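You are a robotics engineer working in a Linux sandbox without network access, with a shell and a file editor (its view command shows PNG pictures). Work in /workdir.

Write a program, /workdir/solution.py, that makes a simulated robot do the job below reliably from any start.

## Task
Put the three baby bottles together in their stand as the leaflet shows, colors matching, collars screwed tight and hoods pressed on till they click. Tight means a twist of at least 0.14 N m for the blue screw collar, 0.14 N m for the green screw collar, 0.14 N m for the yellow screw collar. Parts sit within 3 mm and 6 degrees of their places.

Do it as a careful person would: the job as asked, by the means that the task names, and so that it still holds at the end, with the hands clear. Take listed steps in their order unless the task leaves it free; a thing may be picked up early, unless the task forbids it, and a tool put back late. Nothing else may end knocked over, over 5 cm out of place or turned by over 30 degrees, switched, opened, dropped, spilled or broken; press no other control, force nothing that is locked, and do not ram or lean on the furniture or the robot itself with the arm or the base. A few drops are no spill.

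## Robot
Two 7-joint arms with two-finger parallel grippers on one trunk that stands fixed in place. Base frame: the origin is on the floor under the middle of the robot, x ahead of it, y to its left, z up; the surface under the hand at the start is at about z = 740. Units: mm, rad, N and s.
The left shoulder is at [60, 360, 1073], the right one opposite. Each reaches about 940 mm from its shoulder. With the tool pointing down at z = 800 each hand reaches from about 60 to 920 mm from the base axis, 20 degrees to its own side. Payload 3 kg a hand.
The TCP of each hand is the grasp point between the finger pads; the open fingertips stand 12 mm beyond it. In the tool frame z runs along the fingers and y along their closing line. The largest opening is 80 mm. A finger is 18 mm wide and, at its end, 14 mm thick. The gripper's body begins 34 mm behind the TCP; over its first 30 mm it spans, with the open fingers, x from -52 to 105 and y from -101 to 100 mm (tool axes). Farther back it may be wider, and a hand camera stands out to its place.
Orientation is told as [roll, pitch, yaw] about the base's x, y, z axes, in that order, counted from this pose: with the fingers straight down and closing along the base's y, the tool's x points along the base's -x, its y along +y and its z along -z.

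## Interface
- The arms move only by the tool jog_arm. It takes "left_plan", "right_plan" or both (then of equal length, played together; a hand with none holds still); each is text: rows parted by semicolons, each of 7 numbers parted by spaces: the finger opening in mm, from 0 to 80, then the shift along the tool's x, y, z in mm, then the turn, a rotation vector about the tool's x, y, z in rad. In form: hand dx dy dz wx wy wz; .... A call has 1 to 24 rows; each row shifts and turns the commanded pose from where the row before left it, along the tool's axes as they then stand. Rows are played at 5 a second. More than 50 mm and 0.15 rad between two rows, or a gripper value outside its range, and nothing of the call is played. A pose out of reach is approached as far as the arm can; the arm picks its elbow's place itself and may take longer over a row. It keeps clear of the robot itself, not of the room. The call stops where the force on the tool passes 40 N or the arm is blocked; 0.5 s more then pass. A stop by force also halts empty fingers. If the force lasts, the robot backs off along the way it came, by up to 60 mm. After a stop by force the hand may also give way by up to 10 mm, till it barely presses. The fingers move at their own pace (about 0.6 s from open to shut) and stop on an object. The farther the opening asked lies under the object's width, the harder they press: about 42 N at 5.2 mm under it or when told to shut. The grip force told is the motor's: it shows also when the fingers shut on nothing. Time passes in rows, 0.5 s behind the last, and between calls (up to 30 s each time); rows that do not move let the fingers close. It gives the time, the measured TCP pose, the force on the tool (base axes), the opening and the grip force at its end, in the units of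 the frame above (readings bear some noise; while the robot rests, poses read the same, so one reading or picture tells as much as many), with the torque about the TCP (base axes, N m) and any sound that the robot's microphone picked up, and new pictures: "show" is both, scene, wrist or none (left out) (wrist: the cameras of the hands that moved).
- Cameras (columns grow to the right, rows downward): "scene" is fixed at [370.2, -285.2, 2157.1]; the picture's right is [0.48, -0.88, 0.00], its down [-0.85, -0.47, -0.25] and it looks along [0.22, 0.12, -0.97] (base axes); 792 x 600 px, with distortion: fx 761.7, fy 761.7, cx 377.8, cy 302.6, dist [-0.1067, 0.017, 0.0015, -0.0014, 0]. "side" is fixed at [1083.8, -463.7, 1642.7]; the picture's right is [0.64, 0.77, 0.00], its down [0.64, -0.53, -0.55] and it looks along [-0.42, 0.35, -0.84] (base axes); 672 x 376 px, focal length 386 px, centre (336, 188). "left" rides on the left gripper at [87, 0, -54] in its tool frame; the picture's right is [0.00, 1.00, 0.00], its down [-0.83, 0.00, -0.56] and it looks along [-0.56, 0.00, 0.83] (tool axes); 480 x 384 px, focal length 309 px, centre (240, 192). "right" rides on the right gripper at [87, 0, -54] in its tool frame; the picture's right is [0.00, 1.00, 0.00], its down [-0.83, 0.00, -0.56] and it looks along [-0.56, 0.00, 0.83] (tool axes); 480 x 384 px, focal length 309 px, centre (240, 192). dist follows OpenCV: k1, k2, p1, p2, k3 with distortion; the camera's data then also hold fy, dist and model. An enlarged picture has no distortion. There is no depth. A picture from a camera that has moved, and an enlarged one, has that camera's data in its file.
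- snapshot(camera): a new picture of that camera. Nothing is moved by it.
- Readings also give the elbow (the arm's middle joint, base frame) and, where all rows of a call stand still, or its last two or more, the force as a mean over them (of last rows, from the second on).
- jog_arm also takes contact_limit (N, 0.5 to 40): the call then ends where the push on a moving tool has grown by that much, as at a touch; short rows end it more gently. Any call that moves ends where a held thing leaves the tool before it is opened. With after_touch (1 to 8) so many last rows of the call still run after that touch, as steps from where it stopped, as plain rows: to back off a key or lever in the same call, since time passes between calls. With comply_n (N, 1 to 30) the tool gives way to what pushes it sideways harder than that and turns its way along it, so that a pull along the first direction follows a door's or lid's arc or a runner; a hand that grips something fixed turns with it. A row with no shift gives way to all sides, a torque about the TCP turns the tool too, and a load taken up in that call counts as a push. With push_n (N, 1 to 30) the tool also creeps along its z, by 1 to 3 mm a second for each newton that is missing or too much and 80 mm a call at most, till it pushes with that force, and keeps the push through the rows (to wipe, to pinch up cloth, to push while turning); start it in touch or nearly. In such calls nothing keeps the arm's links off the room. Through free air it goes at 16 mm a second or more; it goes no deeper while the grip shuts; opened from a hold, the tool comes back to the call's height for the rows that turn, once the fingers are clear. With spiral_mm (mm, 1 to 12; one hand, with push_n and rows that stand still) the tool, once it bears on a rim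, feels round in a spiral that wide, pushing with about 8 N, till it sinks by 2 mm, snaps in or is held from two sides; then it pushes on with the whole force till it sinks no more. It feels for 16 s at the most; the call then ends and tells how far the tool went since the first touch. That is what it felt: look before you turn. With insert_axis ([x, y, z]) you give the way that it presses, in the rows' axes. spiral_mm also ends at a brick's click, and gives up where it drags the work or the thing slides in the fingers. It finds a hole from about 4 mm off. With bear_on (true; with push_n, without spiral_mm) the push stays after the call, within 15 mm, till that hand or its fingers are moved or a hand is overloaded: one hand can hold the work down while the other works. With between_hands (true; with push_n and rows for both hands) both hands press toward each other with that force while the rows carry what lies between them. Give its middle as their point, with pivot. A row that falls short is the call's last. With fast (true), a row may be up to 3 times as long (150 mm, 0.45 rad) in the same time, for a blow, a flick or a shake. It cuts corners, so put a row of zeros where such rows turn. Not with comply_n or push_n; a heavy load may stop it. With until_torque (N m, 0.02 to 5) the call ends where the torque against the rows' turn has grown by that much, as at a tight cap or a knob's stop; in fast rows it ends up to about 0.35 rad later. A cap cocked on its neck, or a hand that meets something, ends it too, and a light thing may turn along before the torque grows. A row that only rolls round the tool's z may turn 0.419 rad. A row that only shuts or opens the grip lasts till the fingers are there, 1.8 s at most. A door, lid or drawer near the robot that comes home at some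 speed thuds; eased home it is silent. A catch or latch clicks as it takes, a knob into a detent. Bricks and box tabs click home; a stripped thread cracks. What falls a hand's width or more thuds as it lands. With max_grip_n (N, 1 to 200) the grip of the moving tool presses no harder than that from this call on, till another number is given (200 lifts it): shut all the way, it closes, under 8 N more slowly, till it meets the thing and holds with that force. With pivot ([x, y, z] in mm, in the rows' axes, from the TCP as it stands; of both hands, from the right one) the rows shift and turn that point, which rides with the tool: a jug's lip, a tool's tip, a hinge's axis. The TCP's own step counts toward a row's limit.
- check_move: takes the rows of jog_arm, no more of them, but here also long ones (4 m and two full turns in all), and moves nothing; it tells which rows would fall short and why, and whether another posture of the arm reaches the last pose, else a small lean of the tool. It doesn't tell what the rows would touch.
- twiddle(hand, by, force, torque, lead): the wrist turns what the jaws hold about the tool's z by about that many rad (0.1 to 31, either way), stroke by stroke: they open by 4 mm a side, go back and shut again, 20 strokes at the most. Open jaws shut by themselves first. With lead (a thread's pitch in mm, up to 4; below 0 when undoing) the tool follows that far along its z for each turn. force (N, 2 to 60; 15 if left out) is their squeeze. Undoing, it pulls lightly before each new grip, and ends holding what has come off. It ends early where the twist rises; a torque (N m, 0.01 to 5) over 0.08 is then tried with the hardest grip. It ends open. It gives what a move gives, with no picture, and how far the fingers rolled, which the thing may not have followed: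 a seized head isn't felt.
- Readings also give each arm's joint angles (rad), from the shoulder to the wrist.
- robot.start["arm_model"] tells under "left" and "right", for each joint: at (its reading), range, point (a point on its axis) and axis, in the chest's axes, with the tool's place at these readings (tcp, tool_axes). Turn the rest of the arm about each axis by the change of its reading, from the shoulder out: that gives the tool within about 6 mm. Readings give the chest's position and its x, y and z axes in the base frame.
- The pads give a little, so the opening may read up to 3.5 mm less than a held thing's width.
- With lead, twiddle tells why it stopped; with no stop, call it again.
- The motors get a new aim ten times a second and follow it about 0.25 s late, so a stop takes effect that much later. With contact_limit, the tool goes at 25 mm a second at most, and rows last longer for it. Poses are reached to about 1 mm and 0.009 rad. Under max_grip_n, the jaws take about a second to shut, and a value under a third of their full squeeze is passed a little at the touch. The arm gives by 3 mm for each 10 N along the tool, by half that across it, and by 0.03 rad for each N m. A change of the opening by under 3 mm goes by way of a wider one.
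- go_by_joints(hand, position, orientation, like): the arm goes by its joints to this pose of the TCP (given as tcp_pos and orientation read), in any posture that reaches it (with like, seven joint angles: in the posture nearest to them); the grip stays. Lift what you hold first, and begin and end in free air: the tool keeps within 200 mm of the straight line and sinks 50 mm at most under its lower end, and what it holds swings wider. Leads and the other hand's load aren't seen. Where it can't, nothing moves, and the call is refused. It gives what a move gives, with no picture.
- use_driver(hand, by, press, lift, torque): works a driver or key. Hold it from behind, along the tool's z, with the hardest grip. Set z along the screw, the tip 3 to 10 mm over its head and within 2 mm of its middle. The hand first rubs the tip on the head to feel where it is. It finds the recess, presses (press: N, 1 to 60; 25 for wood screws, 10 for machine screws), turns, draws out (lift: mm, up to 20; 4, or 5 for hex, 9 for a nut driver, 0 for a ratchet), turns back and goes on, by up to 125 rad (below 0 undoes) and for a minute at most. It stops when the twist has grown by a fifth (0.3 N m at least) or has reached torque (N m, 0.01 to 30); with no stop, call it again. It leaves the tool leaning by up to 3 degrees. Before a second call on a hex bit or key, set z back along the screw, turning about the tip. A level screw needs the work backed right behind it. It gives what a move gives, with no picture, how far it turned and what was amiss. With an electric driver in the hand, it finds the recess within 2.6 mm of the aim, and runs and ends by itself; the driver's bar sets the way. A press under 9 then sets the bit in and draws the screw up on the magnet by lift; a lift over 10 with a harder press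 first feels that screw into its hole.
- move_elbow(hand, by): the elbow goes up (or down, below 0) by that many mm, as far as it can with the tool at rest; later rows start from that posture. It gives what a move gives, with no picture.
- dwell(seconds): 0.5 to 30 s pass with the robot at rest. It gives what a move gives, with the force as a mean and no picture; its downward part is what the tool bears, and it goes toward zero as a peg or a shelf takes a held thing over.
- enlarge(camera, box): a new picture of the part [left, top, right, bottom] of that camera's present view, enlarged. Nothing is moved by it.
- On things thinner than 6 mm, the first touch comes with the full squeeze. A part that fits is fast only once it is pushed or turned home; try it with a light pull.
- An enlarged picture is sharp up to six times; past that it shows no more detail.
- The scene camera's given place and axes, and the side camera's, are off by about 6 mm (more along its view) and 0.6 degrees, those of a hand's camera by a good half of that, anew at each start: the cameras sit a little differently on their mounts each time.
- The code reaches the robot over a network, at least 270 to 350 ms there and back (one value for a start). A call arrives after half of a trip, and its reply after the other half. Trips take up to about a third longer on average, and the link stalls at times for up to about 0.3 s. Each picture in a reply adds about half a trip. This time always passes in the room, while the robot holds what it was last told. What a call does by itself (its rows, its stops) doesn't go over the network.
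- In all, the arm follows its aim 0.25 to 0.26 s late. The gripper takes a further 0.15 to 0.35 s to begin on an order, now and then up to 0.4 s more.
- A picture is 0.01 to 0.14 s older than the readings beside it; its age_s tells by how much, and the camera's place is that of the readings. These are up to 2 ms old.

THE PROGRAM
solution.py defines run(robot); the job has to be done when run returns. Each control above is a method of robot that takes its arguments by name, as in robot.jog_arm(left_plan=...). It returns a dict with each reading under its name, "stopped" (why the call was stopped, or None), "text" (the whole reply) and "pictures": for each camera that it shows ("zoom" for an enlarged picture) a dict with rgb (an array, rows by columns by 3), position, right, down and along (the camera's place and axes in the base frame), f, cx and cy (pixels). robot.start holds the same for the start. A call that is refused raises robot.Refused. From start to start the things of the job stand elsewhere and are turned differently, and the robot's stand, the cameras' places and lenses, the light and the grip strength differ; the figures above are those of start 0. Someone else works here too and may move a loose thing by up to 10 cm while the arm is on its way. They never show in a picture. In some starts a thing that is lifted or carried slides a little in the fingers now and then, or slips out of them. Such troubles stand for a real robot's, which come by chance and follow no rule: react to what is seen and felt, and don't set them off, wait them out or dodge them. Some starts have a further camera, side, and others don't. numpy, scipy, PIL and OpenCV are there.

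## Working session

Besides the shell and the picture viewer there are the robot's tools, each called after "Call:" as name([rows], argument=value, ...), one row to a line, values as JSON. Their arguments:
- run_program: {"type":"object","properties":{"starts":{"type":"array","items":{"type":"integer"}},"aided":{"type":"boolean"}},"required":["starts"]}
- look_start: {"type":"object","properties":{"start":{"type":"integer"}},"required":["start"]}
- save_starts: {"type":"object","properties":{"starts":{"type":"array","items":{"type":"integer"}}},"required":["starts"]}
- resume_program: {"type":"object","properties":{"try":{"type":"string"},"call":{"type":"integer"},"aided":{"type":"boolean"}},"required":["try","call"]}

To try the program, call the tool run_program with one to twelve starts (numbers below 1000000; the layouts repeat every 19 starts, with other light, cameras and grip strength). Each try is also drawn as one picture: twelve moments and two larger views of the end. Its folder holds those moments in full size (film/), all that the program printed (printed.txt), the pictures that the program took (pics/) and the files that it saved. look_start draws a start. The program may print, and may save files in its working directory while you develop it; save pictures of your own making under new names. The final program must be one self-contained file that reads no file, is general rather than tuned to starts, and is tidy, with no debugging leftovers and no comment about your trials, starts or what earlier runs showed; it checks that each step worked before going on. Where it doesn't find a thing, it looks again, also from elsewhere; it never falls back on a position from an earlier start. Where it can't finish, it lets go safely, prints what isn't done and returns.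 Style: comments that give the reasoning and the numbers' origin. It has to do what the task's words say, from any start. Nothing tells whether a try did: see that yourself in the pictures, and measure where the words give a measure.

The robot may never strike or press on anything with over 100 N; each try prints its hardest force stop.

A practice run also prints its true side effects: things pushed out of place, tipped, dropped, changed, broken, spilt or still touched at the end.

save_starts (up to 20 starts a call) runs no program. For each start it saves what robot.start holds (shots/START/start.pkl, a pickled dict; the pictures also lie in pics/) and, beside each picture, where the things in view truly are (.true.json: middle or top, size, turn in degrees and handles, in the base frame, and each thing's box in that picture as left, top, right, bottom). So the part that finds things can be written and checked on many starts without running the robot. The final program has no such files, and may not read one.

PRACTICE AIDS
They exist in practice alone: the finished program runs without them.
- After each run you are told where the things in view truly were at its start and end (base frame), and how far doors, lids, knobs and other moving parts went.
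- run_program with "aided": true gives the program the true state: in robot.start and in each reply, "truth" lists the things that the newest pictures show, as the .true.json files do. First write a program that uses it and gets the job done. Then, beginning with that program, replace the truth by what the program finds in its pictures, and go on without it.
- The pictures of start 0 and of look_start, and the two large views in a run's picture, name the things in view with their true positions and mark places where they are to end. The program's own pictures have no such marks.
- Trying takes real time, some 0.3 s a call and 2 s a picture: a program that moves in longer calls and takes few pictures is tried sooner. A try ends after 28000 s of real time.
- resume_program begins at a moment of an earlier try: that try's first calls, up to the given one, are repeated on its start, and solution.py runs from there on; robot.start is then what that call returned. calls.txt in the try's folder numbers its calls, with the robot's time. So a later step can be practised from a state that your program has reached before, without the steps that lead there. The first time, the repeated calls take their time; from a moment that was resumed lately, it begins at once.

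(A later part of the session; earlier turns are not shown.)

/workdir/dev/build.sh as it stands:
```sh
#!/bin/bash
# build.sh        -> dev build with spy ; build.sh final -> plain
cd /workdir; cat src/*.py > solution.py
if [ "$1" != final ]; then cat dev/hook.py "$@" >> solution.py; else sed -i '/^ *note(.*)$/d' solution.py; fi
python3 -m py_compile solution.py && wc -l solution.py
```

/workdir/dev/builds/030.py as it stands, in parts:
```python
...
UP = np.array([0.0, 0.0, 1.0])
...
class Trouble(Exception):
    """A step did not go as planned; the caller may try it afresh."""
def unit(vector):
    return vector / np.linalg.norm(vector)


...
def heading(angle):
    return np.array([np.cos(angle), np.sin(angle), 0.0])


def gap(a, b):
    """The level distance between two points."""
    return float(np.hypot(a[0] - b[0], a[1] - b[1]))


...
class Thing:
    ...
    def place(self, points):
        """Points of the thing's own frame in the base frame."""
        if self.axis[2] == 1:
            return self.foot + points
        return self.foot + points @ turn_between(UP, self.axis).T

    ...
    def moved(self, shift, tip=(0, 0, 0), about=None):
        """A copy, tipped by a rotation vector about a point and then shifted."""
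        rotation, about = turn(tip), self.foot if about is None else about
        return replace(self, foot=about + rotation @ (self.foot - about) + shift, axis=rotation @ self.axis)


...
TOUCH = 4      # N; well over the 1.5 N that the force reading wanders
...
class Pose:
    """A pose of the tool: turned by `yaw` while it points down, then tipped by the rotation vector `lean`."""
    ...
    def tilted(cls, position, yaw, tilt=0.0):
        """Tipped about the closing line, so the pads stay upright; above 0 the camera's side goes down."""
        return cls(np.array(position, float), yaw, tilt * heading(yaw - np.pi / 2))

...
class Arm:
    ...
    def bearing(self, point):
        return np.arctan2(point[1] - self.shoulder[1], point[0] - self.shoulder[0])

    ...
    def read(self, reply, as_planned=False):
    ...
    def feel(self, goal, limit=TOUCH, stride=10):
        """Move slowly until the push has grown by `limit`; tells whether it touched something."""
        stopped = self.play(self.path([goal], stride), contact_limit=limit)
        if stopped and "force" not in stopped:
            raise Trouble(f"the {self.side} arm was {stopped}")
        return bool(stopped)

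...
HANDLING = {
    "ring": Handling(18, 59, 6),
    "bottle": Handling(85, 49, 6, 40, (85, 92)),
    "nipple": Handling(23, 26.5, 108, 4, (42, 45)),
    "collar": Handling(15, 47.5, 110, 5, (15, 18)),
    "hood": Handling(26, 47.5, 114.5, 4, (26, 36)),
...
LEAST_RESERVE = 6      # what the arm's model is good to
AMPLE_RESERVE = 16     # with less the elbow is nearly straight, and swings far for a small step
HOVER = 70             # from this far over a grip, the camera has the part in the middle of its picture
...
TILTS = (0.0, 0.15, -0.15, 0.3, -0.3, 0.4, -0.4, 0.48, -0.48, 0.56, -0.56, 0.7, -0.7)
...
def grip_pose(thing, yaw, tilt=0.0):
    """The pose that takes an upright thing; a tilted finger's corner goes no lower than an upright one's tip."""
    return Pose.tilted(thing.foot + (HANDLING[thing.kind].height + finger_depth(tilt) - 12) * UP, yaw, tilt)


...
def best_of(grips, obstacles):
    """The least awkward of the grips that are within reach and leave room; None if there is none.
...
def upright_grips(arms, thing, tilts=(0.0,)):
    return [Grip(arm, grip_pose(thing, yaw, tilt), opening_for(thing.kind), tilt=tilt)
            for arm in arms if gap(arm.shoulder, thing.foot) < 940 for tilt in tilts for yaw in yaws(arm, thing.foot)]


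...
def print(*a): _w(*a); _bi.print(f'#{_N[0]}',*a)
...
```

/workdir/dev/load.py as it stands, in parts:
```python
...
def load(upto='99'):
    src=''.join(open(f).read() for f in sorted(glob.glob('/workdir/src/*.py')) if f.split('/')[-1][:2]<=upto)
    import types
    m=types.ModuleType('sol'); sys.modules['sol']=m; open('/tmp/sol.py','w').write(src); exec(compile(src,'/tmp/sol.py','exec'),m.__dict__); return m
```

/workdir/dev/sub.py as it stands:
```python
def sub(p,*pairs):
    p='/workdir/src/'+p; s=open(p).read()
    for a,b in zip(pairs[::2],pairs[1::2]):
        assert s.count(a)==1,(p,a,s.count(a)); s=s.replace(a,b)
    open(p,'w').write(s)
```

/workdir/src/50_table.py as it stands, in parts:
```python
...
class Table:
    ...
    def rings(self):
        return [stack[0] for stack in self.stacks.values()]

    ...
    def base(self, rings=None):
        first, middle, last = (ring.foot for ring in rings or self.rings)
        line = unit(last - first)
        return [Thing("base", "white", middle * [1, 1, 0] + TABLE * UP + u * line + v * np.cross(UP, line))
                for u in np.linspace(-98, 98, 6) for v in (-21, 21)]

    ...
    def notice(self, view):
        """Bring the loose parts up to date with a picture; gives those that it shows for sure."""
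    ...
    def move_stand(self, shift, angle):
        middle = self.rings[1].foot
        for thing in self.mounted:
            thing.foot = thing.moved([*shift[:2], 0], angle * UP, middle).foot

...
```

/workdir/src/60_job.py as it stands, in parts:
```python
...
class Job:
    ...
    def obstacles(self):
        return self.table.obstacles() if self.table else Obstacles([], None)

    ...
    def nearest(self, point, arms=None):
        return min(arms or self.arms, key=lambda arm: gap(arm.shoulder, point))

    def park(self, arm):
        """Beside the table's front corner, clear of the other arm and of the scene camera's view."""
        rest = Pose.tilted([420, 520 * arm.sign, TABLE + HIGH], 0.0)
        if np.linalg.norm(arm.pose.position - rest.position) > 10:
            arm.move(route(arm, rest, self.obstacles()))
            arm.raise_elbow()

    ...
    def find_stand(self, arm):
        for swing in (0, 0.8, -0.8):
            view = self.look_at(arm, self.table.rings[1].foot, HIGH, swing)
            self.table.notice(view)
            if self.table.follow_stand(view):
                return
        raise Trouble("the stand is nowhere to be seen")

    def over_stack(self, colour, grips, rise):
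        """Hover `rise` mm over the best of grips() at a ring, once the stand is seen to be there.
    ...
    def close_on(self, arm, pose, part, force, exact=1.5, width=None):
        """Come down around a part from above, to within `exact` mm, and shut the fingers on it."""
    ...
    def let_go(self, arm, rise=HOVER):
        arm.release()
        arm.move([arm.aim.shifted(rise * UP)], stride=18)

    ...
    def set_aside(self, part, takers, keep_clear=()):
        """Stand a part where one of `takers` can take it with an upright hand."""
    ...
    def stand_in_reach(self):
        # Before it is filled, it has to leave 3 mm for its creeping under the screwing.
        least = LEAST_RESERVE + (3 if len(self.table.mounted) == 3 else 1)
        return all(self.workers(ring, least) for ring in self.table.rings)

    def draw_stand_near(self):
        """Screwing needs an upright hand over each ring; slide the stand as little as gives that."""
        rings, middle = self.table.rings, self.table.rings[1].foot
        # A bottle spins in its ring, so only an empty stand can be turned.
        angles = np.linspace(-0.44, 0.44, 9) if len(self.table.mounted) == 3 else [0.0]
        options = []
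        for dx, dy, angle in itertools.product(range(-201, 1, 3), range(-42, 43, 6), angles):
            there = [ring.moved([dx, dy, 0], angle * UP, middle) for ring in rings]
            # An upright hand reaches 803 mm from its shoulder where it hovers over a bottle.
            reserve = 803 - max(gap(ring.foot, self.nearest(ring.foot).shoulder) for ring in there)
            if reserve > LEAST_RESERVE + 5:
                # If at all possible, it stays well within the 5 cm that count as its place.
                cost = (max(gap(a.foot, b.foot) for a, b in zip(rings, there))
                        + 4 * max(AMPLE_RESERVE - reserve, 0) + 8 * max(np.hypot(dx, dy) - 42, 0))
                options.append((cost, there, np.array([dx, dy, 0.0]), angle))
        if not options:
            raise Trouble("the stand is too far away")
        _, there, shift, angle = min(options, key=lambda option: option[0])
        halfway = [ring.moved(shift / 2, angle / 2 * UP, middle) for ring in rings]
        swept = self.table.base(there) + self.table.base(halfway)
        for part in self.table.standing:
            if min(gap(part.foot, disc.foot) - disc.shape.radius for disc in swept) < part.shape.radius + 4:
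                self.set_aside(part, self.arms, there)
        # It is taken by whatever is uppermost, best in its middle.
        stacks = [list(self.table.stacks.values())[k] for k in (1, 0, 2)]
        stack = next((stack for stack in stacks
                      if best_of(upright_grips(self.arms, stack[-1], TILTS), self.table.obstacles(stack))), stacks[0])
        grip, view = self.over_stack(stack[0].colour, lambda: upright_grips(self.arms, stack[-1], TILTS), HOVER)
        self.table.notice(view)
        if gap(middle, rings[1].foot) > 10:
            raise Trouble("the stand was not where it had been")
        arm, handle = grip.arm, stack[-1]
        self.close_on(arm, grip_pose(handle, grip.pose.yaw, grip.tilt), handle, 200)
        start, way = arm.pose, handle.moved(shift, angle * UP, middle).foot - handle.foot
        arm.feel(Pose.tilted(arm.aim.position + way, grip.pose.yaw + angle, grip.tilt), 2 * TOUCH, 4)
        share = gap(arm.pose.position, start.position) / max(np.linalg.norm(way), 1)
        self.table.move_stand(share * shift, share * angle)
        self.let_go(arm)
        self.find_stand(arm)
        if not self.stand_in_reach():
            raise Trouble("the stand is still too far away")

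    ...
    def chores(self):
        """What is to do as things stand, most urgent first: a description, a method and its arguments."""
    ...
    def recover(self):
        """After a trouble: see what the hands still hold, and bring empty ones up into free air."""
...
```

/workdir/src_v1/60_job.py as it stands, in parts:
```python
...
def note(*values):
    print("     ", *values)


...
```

Call:
run_program(starts=[2,4], aided=true)

```text
start 2: the program ran to its end; ended at 348 s after 160 calls; force stops 0; side effects: none; picture: runs/031_start2/film.png
truly, at the start (base frame, mm): baby bottle stand middle [755.0, -34.0, 754.0], turned -94.0 degrees; blue baby bottle middle [760.0, 300.0, 794.0], turned -9.0 degrees; bottle nipple middle [685.0, 404.0, 761.0], turned -3.0 degrees; green baby bottle middle [813.0, -238.0, 794.0], turned -145.0 degrees; bottle nipple middle [601.0, 93.0, 761.0], turned -111.0 degrees; yellow baby bottle middle [759.0, -332.0, 794.0], turned -1.0 degrees; bottle nipple middle [854.0, -25.0, 761.0], turned -45.0 degrees; blue screw collar middle [659.0, -310.0, 748.0], turned -39.0 degrees; blue bottle hood middle [677.0, 313.0, 762.0], turned 156.0 degrees; green screw collar middle [614.0, 205.0, 748.0], turned -106.0 degrees; green bottle hood middle [619.0, -190.0, 762.0], turned -68.0 degrees; yellow screw collar middle [614.0, -83.0, 748.0], turned 81.0 degrees; yellow bottle hood middle [841.0, 171.0, 762.0], turned -7.0 degrees
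truly, at the end (base frame, mm): baby bottle stand middle [722.0, -28.0, 754.0], turned -95.0 degrees; blue baby bottle middle [729.0, 48.0, 800.0], turned -32.0 degrees; bottle nipple middle [685.0, 404.0, 761.0], turned -3.0 degrees; green baby bottle middle [722.0, -27.0, 800.0], turned -105.0 degrees; bottle nipple middle [601.0, 93.0, 761.0], turned -111.0 degrees; yellow baby bottle middle [715.0, -104.0, 800.0], turned 44.0 degrees; bottle nipple middle [634.0, 0.0, 761.0], turned 127.0 degrees; blue screw collar middle [659.0, -310.0, 748.0], turned -39.0 degrees; blue bottle hood middle [677.0, 313.0, 762.0], turned 156.0 degrees; green screw collar middle [614.0, 205.0, 748.0], turned -106.0 degrees; green bottle hood middle [619.0, -190.0, 762.0], turned -68.0 degrees; yellow screw collar middle [614.0, -83.0, 748.0], turned 81.0 degrees; yellow bottle hood middle [841.0, 171.0, 762.0], turned -7.0 degrees
#103 before 14 yaw 0.63 [('baby b', [755.0, -34.0], 0, -94), ('green ', [755.0, -34.0], 0, -104)]
#109 pulled False [-13.1  -0.8   1.4] F [ 2.84 -1.13  1.  ] seen True [-8.4  2.2  0. ] [('baby b', [746.0, -32.0], 0, -94), ('green ', [744.0, -34.0], 5, -103)]
#117 before 14 yaw -1.02 [('baby b', [746.0, -32.0], 0, -94), ('green ', [746.0, -31.0], 0, -102)]
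#121 EVENT [751, 44, 800, 0] -> blue bottle [740, 45, 800] t0
#121 EVENT [742, -108, 800, 0] -> yellow bottle [731, -107, 800] t0
#123 pulled False [-12.2  -0.4   0.1] F [ 3.67 -0.03  1.53] seen True [-11.1   1.1   0. ] [('baby b', [735.0, -31.0], 0, -94), ('green ', [734.0, -31.0], 0, -102)]
#132 before 26 yaw 0.49 [('baby b', [734.0, -30.0], 0, -94), ('green ', [734.0, -30.0], 0, -102)]
#137 EVENT [731, -107, 800, 0] -> yellow bottle [719, -104, 802] t3
#137 EVENT [740, 45, 800, 0] -> blue bottle [727, 49, 802] t3
#139 pulled True [-23.   -1.    3.5] F [ 5.49 -1.5   5.39] seen True [-9.1  3.   0. ] [('baby b', [725.0, -27.0], 2, -93), ('green ', [716.0, -30.0], 12, -103)]
#147 before 26 yaw -1.15 [('baby b', [725.0, -27.0], 0, -93), ('green ', [726.0, -27.0], 0, -105)]
#151 EVENT [730, 48, 800, 0] -> blue bottle [708, 49, 800] t0
#151 EVENT [722, -104, 800, 0] -> yellow bottle [697, -103, 800] t0
#153 pulled False [-25.1  -0.1   0.8] F [ 3.12 -0.26  0.37] seen False [0. 0. 0.] [('baby b', [702.0, -27.0], 0, -94), ('green ', [701.0, -27.0], 1, -105)]
#154 EVENT [697, -103, 800, 0] -> yellow bottle [715, -104, 800] t0
#154 EVENT [708, 49, 800, 0] -> blue bottle [729, 48, 800] t0
#159 end [('baby b', [722.0, -28.0], 0, -95), ('green ', [722.0, -27.0], 0, -105)]
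#160 cpu 35 wall 402

start 4: the program ran to its end; ended at 301 s after 139 calls; force stops 0; side effects: none; picture: runs/031_start4/film.png
truly, at the start (base frame, mm): baby bottle stand middle [747.0, -113.0, 754.0], turned -102.0 degrees; blue baby bottle middle [581.0, -158.0, 794.0], turned 122.0 degrees; bottle nipple middle [820.0, 51.0, 761.0], turned -91.0 degrees; green baby bottle middle [561.0, -338.0, 794.0], turned 91.0 degrees; bottle nipple middle [608.0, -406.0, 761.0], turned -88.0 degrees; yellow baby bottle middle [767.0, -561.0, 794.0], turned -106.0 degrees; bottle nipple middle [768.0, -331.0, 761.0], turned 116.0 degrees; blue screw collar middle [741.0, -398.0, 748.0], turned 86.0 degrees; blue bottle hood middle [577.0, 253.0, 762.0], turned 101.0 degrees; green screw collar middle [696.0, 175.0, 748.0], turned -161.0 degrees; green bottle hood middle [637.0, -554.0, 762.0], turned -147.0 degrees; yellow screw collar middle [582.0, -248.0, 748.0], turned 47.0 degrees; yellow bottle hood middle [684.0, 62.0, 762.0], turned 147.0 degrees
truly, at the end (base frame, mm): baby bottle stand middle [694.0, -108.0, 754.0], turned -98.0 degrees; blue baby bottle middle [704.0, -32.0, 800.0], turned 126.0 degrees; bottle nipple middle [820.0, 51.0, 761.0], turned -91.0 degrees; green baby bottle middle [694.0, -108.0, 800.0], turned 125.0 degrees; bottle nipple middle [608.0, -406.0, 761.0], turned -88.0 degrees; yellow baby bottle middle [684.0, -183.0, 800.0], turned -48.0 degrees; bottle nipple middle [768.0, -331.0, 761.0], turned 116.0 degrees; blue screw collar middle [741.0, -398.0, 748.0], turned 86.0 degrees; blue bottle hood middle [577.0, 253.0, 762.0], turned 101.0 degrees; green screw collar middle [696.0, 175.0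, 748.0], turned -161.0 degrees; green bottle hood middle [637.0, -554.0, 762.0], turned -147.0 degrees; yellow screw collar middle [582.0, -248.0, 748.0], turned 47.0 degrees; yellow bottle hood middle [684.0, 62.0, 762.0], turned 147.0 degrees
#83 before 14 yaw 0.38 [('baby b', [747.0, -113.0], 0, -102), ('green ', [746.0, -113.0], 0, 121)]
#89 pulled True [-9.  -1.1  1.5] F [-2.6  0.8  0.5] seen True [-5.   1.6  0. ] [('baby b', [743.0, -112.0], 0, -102), ('green ', [739.0, -113.0], 5, 122)]
#97 before 14 yaw -1.27 [('baby b', [743.0, -112.0], 0, -102), ('green ', [743.0, -112.0], 0, 122)]
#101 EVENT [727, -187, 800, 0] -> yellow bottle [717, -187, 800] t0
#101 EVENT [757, -38, 800, 0] -> blue bottle [744, -37, 800] t0
#103 pulled False [-13.3   0.2   0.4] F [2.87 0.33 0.9 ] seen True [-12.9   0.3   0. ] [('baby b', [731.0, -111.0], 0, -101), ('green ', [730.0, -112.0], 1, 122)]
#111 before 26 yaw 0.39 [('baby b', [731.0, -111.0], 0, -101), ('green ', [730.0, -112.0], 0, 122)]
#115 EVENT [717, -187, 800, 0] -> yellow bottle [705, -183, 800] t0
#115 EVENT [744, -37, 800, 0] -> blue bottle [727, -32, 800] t0
#117 pulled True [-23.5   0.1   2.2] F [-2.5 -0.1  0.6] seen True [-15.3   4.3   0. ] [('baby b', [716.0, -107.0], 0, -99), ('green ', [710.0, -110.0], 9, 124)]
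#125 before 26 yaw -1.10 [('baby b', [716.0, -107.0], 0, -99), ('green ', [716.0, -107.0], 0, 125)]
#129 EVENT [705, -183, 800, 0] -> yellow bottle [684, -183, 800] t0
#129 EVENT [727, -32, 800, 0] -> blue bottle [705, -32, 800] t0
#131 pulled False [-25.8   0.6   0.4] F [3.43 0.32 0.92] seen True [-22.4   0.5   0. ] [('baby b', [694.0, -108.0], 0, -98), ('green ', [692.0, -106.0], 2, 125)]
#138 end [('baby b', [694.0, -108.0], 0, -98), ('green ', [694.0, -108.0], 0, 125)]
#139 cpu 36 wall 364
```

```bash
cd /workdir/dev; python3 - <<'E'
from sub import sub
sub('60_job.py',
'''        # Before it is filled, it has to leave 3 mm for its creeping under the screwing.
        least = LEAST_RESERVE + (3 if len(self.table.mounted) == 3 else 1)
''','''        # While it is empty and easy to move, it has to leave 5 mm for its creeping under the screwing.
        least = LEAST_RESERVE + (6 if len(self.table.mounted) == 3 else 1)
''',
'''        angles = np.linspace(-0.44, 0.44, 9) if''','''        angles = np.linspace(-0.48, 0.48, 9) if''',
'''            if reserve > LEAST_RESERVE + 5:
                # If at all possible, it stays well within the 5 cm that count as its place.
''','''            if reserve > LEAST_RESERVE + 8:
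                # If at all possible, it stays within the 5 cm and 30 degrees that count as its place.
''',
'''8 * max(np.hypot(dx, dy) - 42, 0))''','''8 * max(np.hypot(dx, dy) - 45, 0))''',
'''        _, there, shift, angle = min(options, key=lambda option: option[0])
        halfway =''','''        _, there, shift, angle = min(options, key=lambda option: option[0])
        halfway =''',
'''        grip, view = self.over_stack(stack[0].colour, lambda: upright_grips(self.arms, stack[-1], TILTS), HOVER)
        self.table.notice(view)
        if gap(middle, rings[1].foot) > 10:
            raise Trouble("the stand was not where it had been")
        arm, handle = grip.arm, stack[-1]
''','''        handle = stack[-1]
        way = handle.moved(shift, angle * UP, middle).foot - handle.foot

        def grips():
            # Pulled across the closing line, a bottle swings between the pads and leaves the stand behind.
            return [replace(grip, cost=0 if handle.kind == "ring" else 40 * abs(heading(grip.pose.yaw) @ unit(way)))
                    for grip in upright_grips(self.arms, handle, TILTS)]

        grip, view = self.over_stack(stack[0].colour, grips, HOVER)
        self.table.notice(view)
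        if gap(middle, rings[1].foot) > 10:
            raise Trouble("the stand was not where it had been")
        arm = grip.arm
''',
'''        start, way = arm.pose, handle.moved(shift, angle * UP, middle).foot - handle.foot
        arm.feel(''','''        start, self.unchecked[stack[0].colour] = arm.pose, 1
        arm.feel(''')
E
grep -n "def draw_stand_near" -A58 ../src/60_job.py
```

```text
381:    def draw_stand_near(self):
382-        """Screwing needs an upright hand over each ring; slide the stand as little as gives that."""
383-        rings, middle = self.table.rings, self.table.rings[1].foot
384-        # A bottle spins in its ring, so only an empty stand can be turned.
385-        angles = np.linspace(-0.48, 0.48, 9) if len(self.table.mounted) == 3 else [0.0]
386-        options = []
387-        for dx, dy, angle in itertools.product(range(-201, 1, 3), range(-42, 43, 6), angles):
388-            there = [ring.moved([dx, dy, 0], angle * UP, middle) for ring in rings]
389-            # An upright hand reaches 803 mm from its shoulder where it hovers over a bottle.
390-            reserve = 803 - max(gap(ring.foot, self.nearest(ring.foot).shoulder) for ring in there)
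391-            if reserve > LEAST_RESERVE + 8:
392-                # If at all possible, it stays within the 5 cm and 30 degrees that count as its place.
393-                cost = (max(gap(a.foot, b.foot) for a, b in zip(rings, there))
394-                        + 4 * max(AMPLE_RESERVE - reserve, 0) + 8 * max(np.hypot(dx, dy) - 45, 0))
395-                options.append((cost, there, np.array([dx, dy, 0.0]), angle))
396-        if not options:
397-            raise Trouble("the stand is too far away")
398-        _, there, shift, angle = min(options, key=lambda option: option[0])
399-        halfway = [ring.moved(shift / 2, angle / 2 * UP, middle) for ring in rings]
400-        swept = self.table.base(there) + self.table.base(halfway)
401-        for part in self.table.standing:
402-            if min(gap(part.foot, disc.foot) - disc.shape.radius for disc in swept) < part.shape.radius + 4:
403-                self.set_aside(part, self.arms, there)
404-        # It is taken by whatever is uppermost, best in its middle.
405-        stacks = [list(self.table.stacks.values())[k] for k in (1, 0, 2)]
406-        stack = next((stack for stack in stacks
407-                      if best_of(upright_grips(self.arms, stack[-1], TILTS), self.table.obstacles(stack))), stacks[0])
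408-        handle = stack[-1]
409-        way = handle.moved(shift, angle * UP, middle).foot - handle.foot
410-
411-        def grips():
412-            # Pulled across the closing line, a bottle swings between the pads and leaves the stand behind.
413-            return [replace(grip, cost=0 if handle.kind == "ring" else 40 * abs(heading(grip.pose.yaw) @ unit(way)))
414-                    for grip in upright_grips(self.arms, handle, TILTS)]
415-
416-        grip, view = self.over_stack(stack[0].colour, grips, HOVER)
417-        self.table.notice(view)
418-        if gap(middle, rings[1].foot) > 10:
419-            raise Trouble("the stand was not where it had been")
420-        arm = grip.arm
421-        self.close_on(arm, grip_pose(handle, grip.pose.yaw, grip.tilt), handle, 200)
422-        start, self.unchecked[stack[0].colour] = arm.pose, 1
423-        arm.feel(Pose.tilted(arm.aim.position + way, grip.pose.yaw + angle, grip.tilt), 2 * TOUCH, 4)
424-        share = gap(arm.pose.position, start.position) / max(np.linalg.norm(way), 1)
425-        self.table.move_stand(share * shift, share * angle)
426-        self.let_go(arm)
427-        self.find_stand(arm)
428-        if not self.stand_in_reach():
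429-            raise Trouble("the stand is still too far away")
430-
431-    def hemmed_in(self, part):
432-        """Whether a hand can get at a part now, but hardly once bottles stand in the rings."""
433-        grips = upright_grips(self.arms, part, TILTS)
434-        later = best_of(grips, self.table.obstacles([part], filled=True))
435-        now = best_of(grips, self.table.obstacles([part]))
436-        return bool(now) and (not later or later.cost > max(9, now.cost + 2))
437-
438-    # ---- the leaflet's steps
439-
```

```bash
cd /workdir; grep -h "EVENT" runs/0[12]*/printed.txt | grep -i stand | head -20; echo; grep -l EVENT runs/0[12]*/printed.txt | wc -l; ls -d runs/0[12]* | wc -l; grep "EVENT" runs/0{21,22,23,24,25,26,29}*/printed.txt | sed 's/runs.//; s/.printed.txt//' | head -50
```

```text
#47 EVENT [791, -87, 754, 0] -> bottle stand [705, -100, 754] t0 y40
#153 EVENT [705, 25, 754, 0] -> bottle stand [713, 35, 754] t0 y-91
#182 EVENT [705, -51, 754, 0] -> bottle stand [702, -40, 754] t0 y-103
#230 EVENT [694, -26, 754, 0] -> bottle stand [685, -14, 754] t0 y-103
#243 EVENT [685, -14, 754, 0] -> bottle stand [679, -3, 754] t0 y-103
#254 EVENT [679, -3, 754, 0] -> bottle stand [671, 7, 754] t0 y-102
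#27 EVENT [800, 120, 754, 0] -> bottle stand [751, 205, 754] t0 y-87
#57 EVENT [737, -14, 754, 0] -> bottle stand [734, -81, 754] t0 y-90

31
60
021_start2:#363 EVENT [748, -109, 800, 0] -> yellow bottle [804, -217, 795] t3
021_start6:#72 EVENT [819, 80, 808, 0] -> blue bottle [743, 37, 835] t1
021_start6:#75 EVENT [741, 37, 835, 6] -> blue bottle [742, 38, 796] t6
022_start1:#272 EVENT [676, 112, 748, 0] -> green collar [693, 169, 748] t0
022_start1:#273 EVENT [693, 169, 748, 0] -> green collar [701, 194, 748] t0
022_start1:#486 EVENT [698, -45, 800, 0] -> blue bottle [699, -53, 803] t10
022_start1:#486 EVENT [698, -45, 852, 0] -> blue collar [699, -62, 854] t10
022_start1:#486 EVENT [697, -45, 869, 0] -> nipple [699, -66, 871] t11
022_start2:#158 EVENT [614, -83, 748, 0] -> yellow collar [624, 3, 748] t0
022_start6:#206 EVENT [757, -413, 776, 0] -> nipple [764, -314, 761] t0
023_start13:#70 EVENT [704, 18, 800, 0] -> green bottle [703, 27, 803] t10
023_start13:#71 EVENT [703, 27, 803, 10] -> green bottle [703, 20, 800] t0
023_start13:#71 EVENT [703, 41, 871, 12] -> nipple [703, 21, 869] t0
023_start13:#80 EVENT [703, 20, 800, 0] -> green bottle [695, 27, 804] t12
023_start13:#120 EVENT [703, 23, 800, 0] -> green bottle [692, 24, 805] t12
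023_start13:#121 EVENT [677, 24, 872, 12] -> nipple [687, 24, 871] t8
023_start13:#121 EVENT [680, 24, 862, 12] -> green collar [690, 24, 860] t8
023_start13:#153 EVENT [705, 25, 754, 0] -> bottle stand [713, 35, 754] t0 y-91
023_start13:#153 EVENT [700, 20, 803, 10] -> green bottle [710, 31, 803] t7
023_start13:#230 EVENT [714, 27, 803, 10] -> green bottle [714, 35, 800] t0
023_start13:#230 EVENT [715, 19, 854, 10] -> green collar [714, 35, 852] t0
023_start13:#230 EVENT [715, 15, 871, 10] -> nipple [714, 35, 869] t0
023_start13:#239 EVENT [714, 35, 800, 0] -> green bottle [720, 29, 803] t12
023_start13:#240 EVENT [720, 29, 803, 12] -> green bottle [713, 35, 800] t0
023_start13:#240 EVENT [729, 23, 854, 11] -> green collar [713, 35, 852] t0
023_start13:#240 EVENT [731, 21, 871, 12] -> nipple [713, 35, 869] t0
023_start13:#270 EVENT [713, 35, 800, 0] -> green bottle [722, 36, 804] t10
023_start13:#294 EVENT [714, 34, 800, 0] -> green bottle [719, 41, 804] t11
023_start15:#64 EVENT [756, -77, 800, 0] -> green bottle [746, -77, 805] t12
023_start15:#130 EVENT [756, -77, 800, 0] -> green bottle [747, -84, 804] t10
023_start16:#69 EVENT [707, -31, 800, 0] -> green bottle [706, -17, 803] t9
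023_start16:#92 EVENT [706, -21, 800, 0] -> green bottle [699, -15, 804] t11
023_start16:#132 EVENT [705, -19, 800, 0] -> green bottle [694, -19, 805] t12
023_start16:#133 EVENT [679, -19, 872, 12] -> nipple [689, -19, 871] t8
023_start16:#154 EVENT [705, -20, 800, 0] -> green bottle [696, -28, 803] t10
023_start16:#244 EVENT [703, -34, 854, 9] -> green collar [702, -20, 852] t0
023_start16:#244 EVENT [704, -36, 871, 9] -> nipple [702, -19, 869] t0
023_start16:#253 EVENT [702, -20, 800, 0] -> green bottle [708, -25, 803] t10
023_start16:#254 EVENT [708, -25, 803, 10] -> green bottle [701, -20, 800] t0
023_start16:#254 EVENT [716, -30, 854, 10] -> green collar [701, -20, 852] t0
023_start16:#254 EVENT [719, -31, 871, 10] -> nipple [701, -19, 869] t0
023_start16:#283 EVENT [702, -21, 800, 0] -> green bottle [710, -20, 804] t10
023_start16:#304 EVENT [700, -20, 801, 1] -> green bottle [706, -13, 803] t11
023_start3:#88 EVENT [707, -40, 800, 0] -> green bottle [696, -41, 805] t12
023_start3:#89 EVENT [682, -41, 873, 12] -> nipple [692, -43, 871] t8
023_start3:#112 EVENT [708, -40, 800, 0] -> green bottle [699, -49, 803] t10
023_start3:#171 EVENT [704, -43, 800, 0] -> green bottle [706, -57, 803] t9
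023_start3:#182 EVENT [705, -51, 754, 0] -> bottle stand [702, -40, 754] t0 y-103
023_start3:#182 EVENT [706, -57, 803, 9] -> green bottle [704, -45, 802] t7
023_start3:#217 EVENT [693, -25, 800, 0] -> green bottle [701, -29, 803] t10grep: runs/026*/printed.txt: No such file or directory
```

```bash
cd /workdir; grep "EVENT" runs/0[12]*/printed.txt | grep -i "stand \[" | sed 's/runs.//; s/.printed.txt//'; echo; grep "EVENT" runs/0{24,25,27,28,29}*/printed.txt 2>/dev/null| sed 's/runs.//; s/.printed.txt//' | head -30
```

```text
019_start6:#47 EVENT [791, -87, 754, 0] -> bottle stand [705, -100, 754] t0 y40
023_start13:#153 EVENT [705, 25, 754, 0] -> bottle stand [713, 35, 754] t0 y-91
023_start3:#182 EVENT [705, -51, 754, 0] -> bottle stand [702, -40, 754] t0 y-103
023_start3:#230 EVENT [694, -26, 754, 0] -> bottle stand [685, -14, 754] t0 y-103
023_start3:#243 EVENT [685, -14, 754, 0] -> bottle stand [679, -3, 754] t0 y-103
023_start3:#254 EVENT [679, -3, 754, 0] -> bottle stand [671, 7, 754] t0 y-102
025_start104:#27 EVENT [800, 120, 754, 0] -> bottle stand [751, 205, 754] t0 y-87
025_start106:#57 EVENT [737, -14, 754, 0] -> bottle stand [734, -81, 754] t0 y-90

024_start12:#39 EVENT [699, -259, 848, 0] -> yellow bottle [700, -255, 800] t0
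024_start12:#58 EVENT [698, -179, 847, 0] -> green bottle [700, -180, 800] t0
024_start12:#106 EVENT [692, -179, 803, 10] -> green bottle [700, -180, 800] t0
024_start12:#242 EVENT [697, -256, 924, 0] -> yellow collar [700, -256, 858] t0
024_start12:#335 EVENT [702, -179, 909, 0] -> green collar [700, -180, 858] t0
024_start12:#420 EVENT [701, -179, 800, 1] -> green bottle [709, -178, 804] t11
024_start12:#421 EVENT [709, -178, 804, 11] -> green bottle [700, -179, 800] t0
024_start12:#421 EVENT [719, -176, 855, 11] -> green collar [700, -179, 852] t0
024_start12:#421 EVENT [723, -176, 871, 11] -> nipple [700, -179, 869] t0
024_start12:#430 EVENT [700, -179, 800, 0] -> green bottle [692, -180, 803] t10
024_start12:#431 EVENT [692, -180, 803, 10] -> green bottle [700, -179, 800] t0
024_start12:#431 EVENT [684, -181, 854, 10] -> green collar [700, -179, 852] t0
024_start12:#431 EVENT [682, -181, 871, 10] -> nipple [701, -179, 869] t0
024_start12:#438 EVENT [720, -406, 748, 0] -> blue collar [663, -445, 748] t0
024_start12:#577 EVENT [705, -253, 938, 1] -> yellow hood [703, -254, 878] t0
024_start14:#73 EVENT [730, -142, 846, 0] -> yellow bottle [730, -145, 800] t0
024_start14:#92 EVENT [731, -74, 836, 0] -> green bottle [734, -70, 800] t0
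024_start14:#246 EVENT [730, -141, 913, 0] -> yellow collar [730, -143, 865] t21
024_start14:#439 EVENT [734, -69, 909, 0] -> green collar [736, -70, 858] t0
024_start14:#521 EVENT [737, -69, 800, 0] -> green bottle [745, -70, 803] t11
024_start14:#522 EVENT [745, -70, 803, 11] -> green bottle [736, -69, 800] t0
024_start14:#522 EVENT [755, -71, 854, 11] -> green collar [736, -69, 852] t0
024_start14:#522 EVENT [758, -71, 871, 11] -> nipple [736, -68, 869] t0
024_start14:#531 EVENT [736, -69, 800, 0] -> green bottle [729, -70, 803] t11
024_start14:#532 EVENT [729, -70, 803, 11] -> green bottle [737, -69, 800] t0
024_start14:#532 EVENT [720, -71, 854, 10] -> green collar [737, -69, 852] t0
024_start14:#532 EVENT [716, -71, 871, 11] -> nipple [737, -68, 869] t0
024_start14:#649 EVENT [734, -144, 942, 0] -> yellow hood [736, -144, 878] t0
024_start14:#687 EVENT [738, -67, 934, 0] -> green hood [739, -68, 878] t0
024_start15:#39 EVENT [747, -155, 851, 0] -> yellow bottle [749, -153, 800] t0
```

```bash
cd /workdir/dev; python3 - <<'E'
import re
p='/workdir/src/60_job.py'; s=open(p).read()
a=s.index('    def draw_stand_near(self):'); b=s.index('    def hemmed_in')
s=s[:a]+'''    def nearer_place(self):
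        """The least shift and turn of the stand that let an upright hand reach over each ring."""
        rings, middle = self.table.rings, self.table.rings[1].foot
        # A bottle spins in its ring, so only an empty stand can be turned.
        angles = np.linspace(-0.48, 0.48, 9) if len(self.table.mounted) == 3 else [0.0]
        options = []
        for dx, dy, angle in itertools.product(range(-201, 1, 3), range(-42, 43, 6), angles):
            there = [ring.moved([dx, dy, 0], angle * UP, middle) for ring in rings]
            # An upright hand reaches 803 mm from its shoulder where it hovers over a bottle.
            reserve = 803 - max(gap(ring.foot, self.nearest(ring.foot).shoulder) for ring in there)
            if reserve > LEAST_RESERVE + 8:
                # If at all possible, it stays within the 5 cm and 30 degrees that count as its place.
                cost = (max(gap(a.foot, b.foot) for a, b in zip(rings, there))
                        + 4 * max(AMPLE_RESERVE - reserve, 0) + 8 * max(np.hypot(dx, dy) - 45, 0))
                options.append((cost, np.array([dx, dy, 0.0]), angle))
        if not options:
            raise Trouble("the stand is too far away")
        return min(options, key=lambda option: option[0])[1:]

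    def stand_handle(self):
        """By what the stand is taken, best in its middle: the stack, the thing to grip and its width there."""
        for stack in (list(self.table.stacks.values())[k] for k in (1, 0, 2)):
            handle, width = stack[-1], HANDLING[stack[-1].kind].width
            if handle.kind == "nipple":
                # It would come off, so the fingers take the neck under it, with the palm 3 mm over its tip.
                handle, width = stack[1].moved(28 * UP), 37
            firm = handle.kind in ("ring", "bottle") or handle in self.caught
            if firm and best_of(upright_grips(self.arms, handle, TILTS), self.table.obstacles(stack)):
                return stack, handle, width
        raise Trouble("no hand can get at the stand")

    def draw_stand_near(self):
        """Screwing needs an upright hand, which doesn't reach as far as a tilted one."""
        rings, middle = self.table.rings, self.table.rings[1].foot
        shift, angle = self.nearer_place()
        halfway, there = ([ring.moved(share * shift, share * angle * UP, middle) for ring in rings]
                          for share in (0.5, 1))
        swept = self.table.base(halfway) + self.table.base(there)
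        for part in self.table.standing:
            if min(gap(part.foot, disc.foot) - disc.shape.radius for disc in swept) < part.shape.radius + 4:
                self.set_aside(part, self.arms, there)
        stack, handle, width = self.stand_handle()
        way = handle.moved(shift, angle * UP, middle).foot - handle.foot

        def grips():
            # Pulled across the closing line, a bottle swings between the pads and leaves the stand behind.
            return [replace(grip, cost=0 if handle.kind == "ring" else 40 * abs(heading(grip.pose.yaw) @ unit(way)))
                    for grip in upright_grips(self.arms, handle, TILTS)]

        grip, view = self.over_stack(stack[0].colour, grips, HOVER)
        self.table.notice(view)
        if gap(middle, rings[1].foot) > 10:
            raise Trouble("the stand was not where it had been")
        arm, start = grip.arm, grip_pose(handle, grip.pose.yaw, grip.tilt)
        self.unchecked[stack[0].colour] = 1
        self.close_on(arm, start, handle, 200, width=width)
        arm.feel(Pose.tilted(arm.aim.position + way, start.yaw + angle, grip.tilt), 2 * TOUCH, 4)
        share = gap(arm.pose.position, start.position) / max(np.linalg.norm(way), 1)
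        self.table.move_stand(share * shift, share * angle)
        self.let_go(arm)
        self.find_stand(arm)
        if not self.stand_in_reach():
            raise Trouble("the stand is still too far away")

'''+s[b:]
s=s.replace('''        if not self.stand_in_reach():
            yield "draw the stand''','''        # With three collars and three hoods fast, it may stand where it likes.
        if len(self.fast) < 6 and not self.stand_in_reach():
            yield "draw the stand''')
open(p,'w').write(s)
E
cd /workdir; python3 - <<'E'
import pickle,glob
print({tuple(pickle.load(open(f,'rb'))['chest position']) for f in glob.glob('shots/*/start.pkl')})
E
cat > dev/z2.py <<'E'

def _chores(job, allowed):
    fails=collections.Counter()
    for _ in range(40):
        ch=next((c for c in job.chores() if fails[c[0]]<4),None)
        if not ch or not ch[0].startswith(allowed): return
        note('CHORE',ch[0])
        try: ch[1](*ch[2:])
        except Trouble as t: print(ch[0],':',t); fails[ch[0]]+=1; job.recover()
def _truth(robot,tag):
    T=robot.snapshot(camera='side' if 'side' in robot.start['pictures'] else 'scene').get('truth',[])
    T=T+robot.log[-2][2].get('truth',[])
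    d={t['name']:t for t in T}
    print(tag,[(n[:6],np.round(t['centre'],1).tolist()[:2],round(t['tilt'],1),round(t['yaw'])) for n,t in d.items() if 'stand' in n or n=='green baby bottle'])
def _res(job): return [round(max(a.reserve(Pose.tilted([*r.foot[:2],950.5],0.)) for a in job.arms),1) for r in job.table.rings]
def _shove(job,robot,extra):
    # push the filled stand out of reach with the same means
    need=min(_res(job))-6+extra
    if need>70: return
    real=job.nearer_place
    ring=job.table.rings[int(np.argmin(_res(job)))]
    job.nearer_place=lambda:(need*heading(job.nearest(ring.foot).bearing(ring.foot)),0.0)
    try: job.draw_stand_near()
    except Trouble as t: print('shove:',t)
    job.nearer_place=real
    _truth(robot,f'shoved {need:.0f} {_res(job)}')
    _chores(job,('draw','check'))
    _truth(robot,f'drawn {_res(job)}')
_A=('find','calib','put down','stand up','draw','check','bring','put the blue bottle','put the green bottle','put the yellow bottle','put the nipple')
def _run(robot):
    job=Job(robot); _chores(job,_A)
    _truth(robot,f'filled {_res(job)}')
    _shove(job,robot,3)
    _chores(job,_A+('put the collar on the blue','screw the blue','put the collar on the green','screw the green'))
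    _truth(robot,f'screwed {_res(job)}')
    _shove(job,robot,6)
    for a in job.arms: job.park(a)
E
dev/build.sh dev/z2.py
```

```text
{(0.1, 0.0, 1073.0), (0.2, -0.0, 1073.0), (0.1, -0.2, 1073.1), (-0.1, 0.0, 1073.0), (-0.0, 0.2, 1072.9), (-0.0, 0.1, 1073.0), (-0.1, 0.1, 1073.1), (-0.0, -0.1, 1072.9), (0.1, 0.0, 1073.2), (-0.1, 0.0, 1073.2), (-0.1, -0.1, 1072.9), (-0.1, 0.3, 1073.2), (0.1, -0.0, 1072.8), (0.1, 0.1, 1073.0), (-0.0, 0.2, 1073.1), (-0.1, -0.0, 1072.8), (-0.0, -0.1, 1073.1), (-0.0, 0.1, 1072.8), (-0.2, 0.2, 1073.1), (-0.1, 0.1, 1073.0), (0.2, 0.1, 1073.0), (-0.0, 0.0, 1072.9), (-0.1, -0.2, 1073.0), (-0.2, -0.1, 1073.1), (-0.0, -0.3, 1072.9), (0.1, 0.1, 1073.2), (-0.3, -0.1, 1073.0), (0.0, 0.2, 1073.0), (0.1, -0.1, 1073.1), (0.0, -0.0, 1073.1), (-0.1, -0.2, 1072.8), (0.1, -0.0, 1072.9), (-0.1, 0.0, 1072.9), (-0.0, 0.1, 1072.9), (-0.1, -0.1, 1073.0), (-0.3, -0.1, 1072.8), (0.1, 0.2, 1073.0), (0.1, 0.0, 1073.1), (0.0, -0.0, 1073.0), (0.1, 0.2, 1073.2), (-0.0, -0.0, 1073.2), (-0.1, -0.1, 1072.8), (-0.1, -0.0, 1073.1), (0.1, -0.2, 1072.9), (-0.0, -0.2, 1073.1), (-0.1, 0.1, 1072.9)}
2165 solution.py
```

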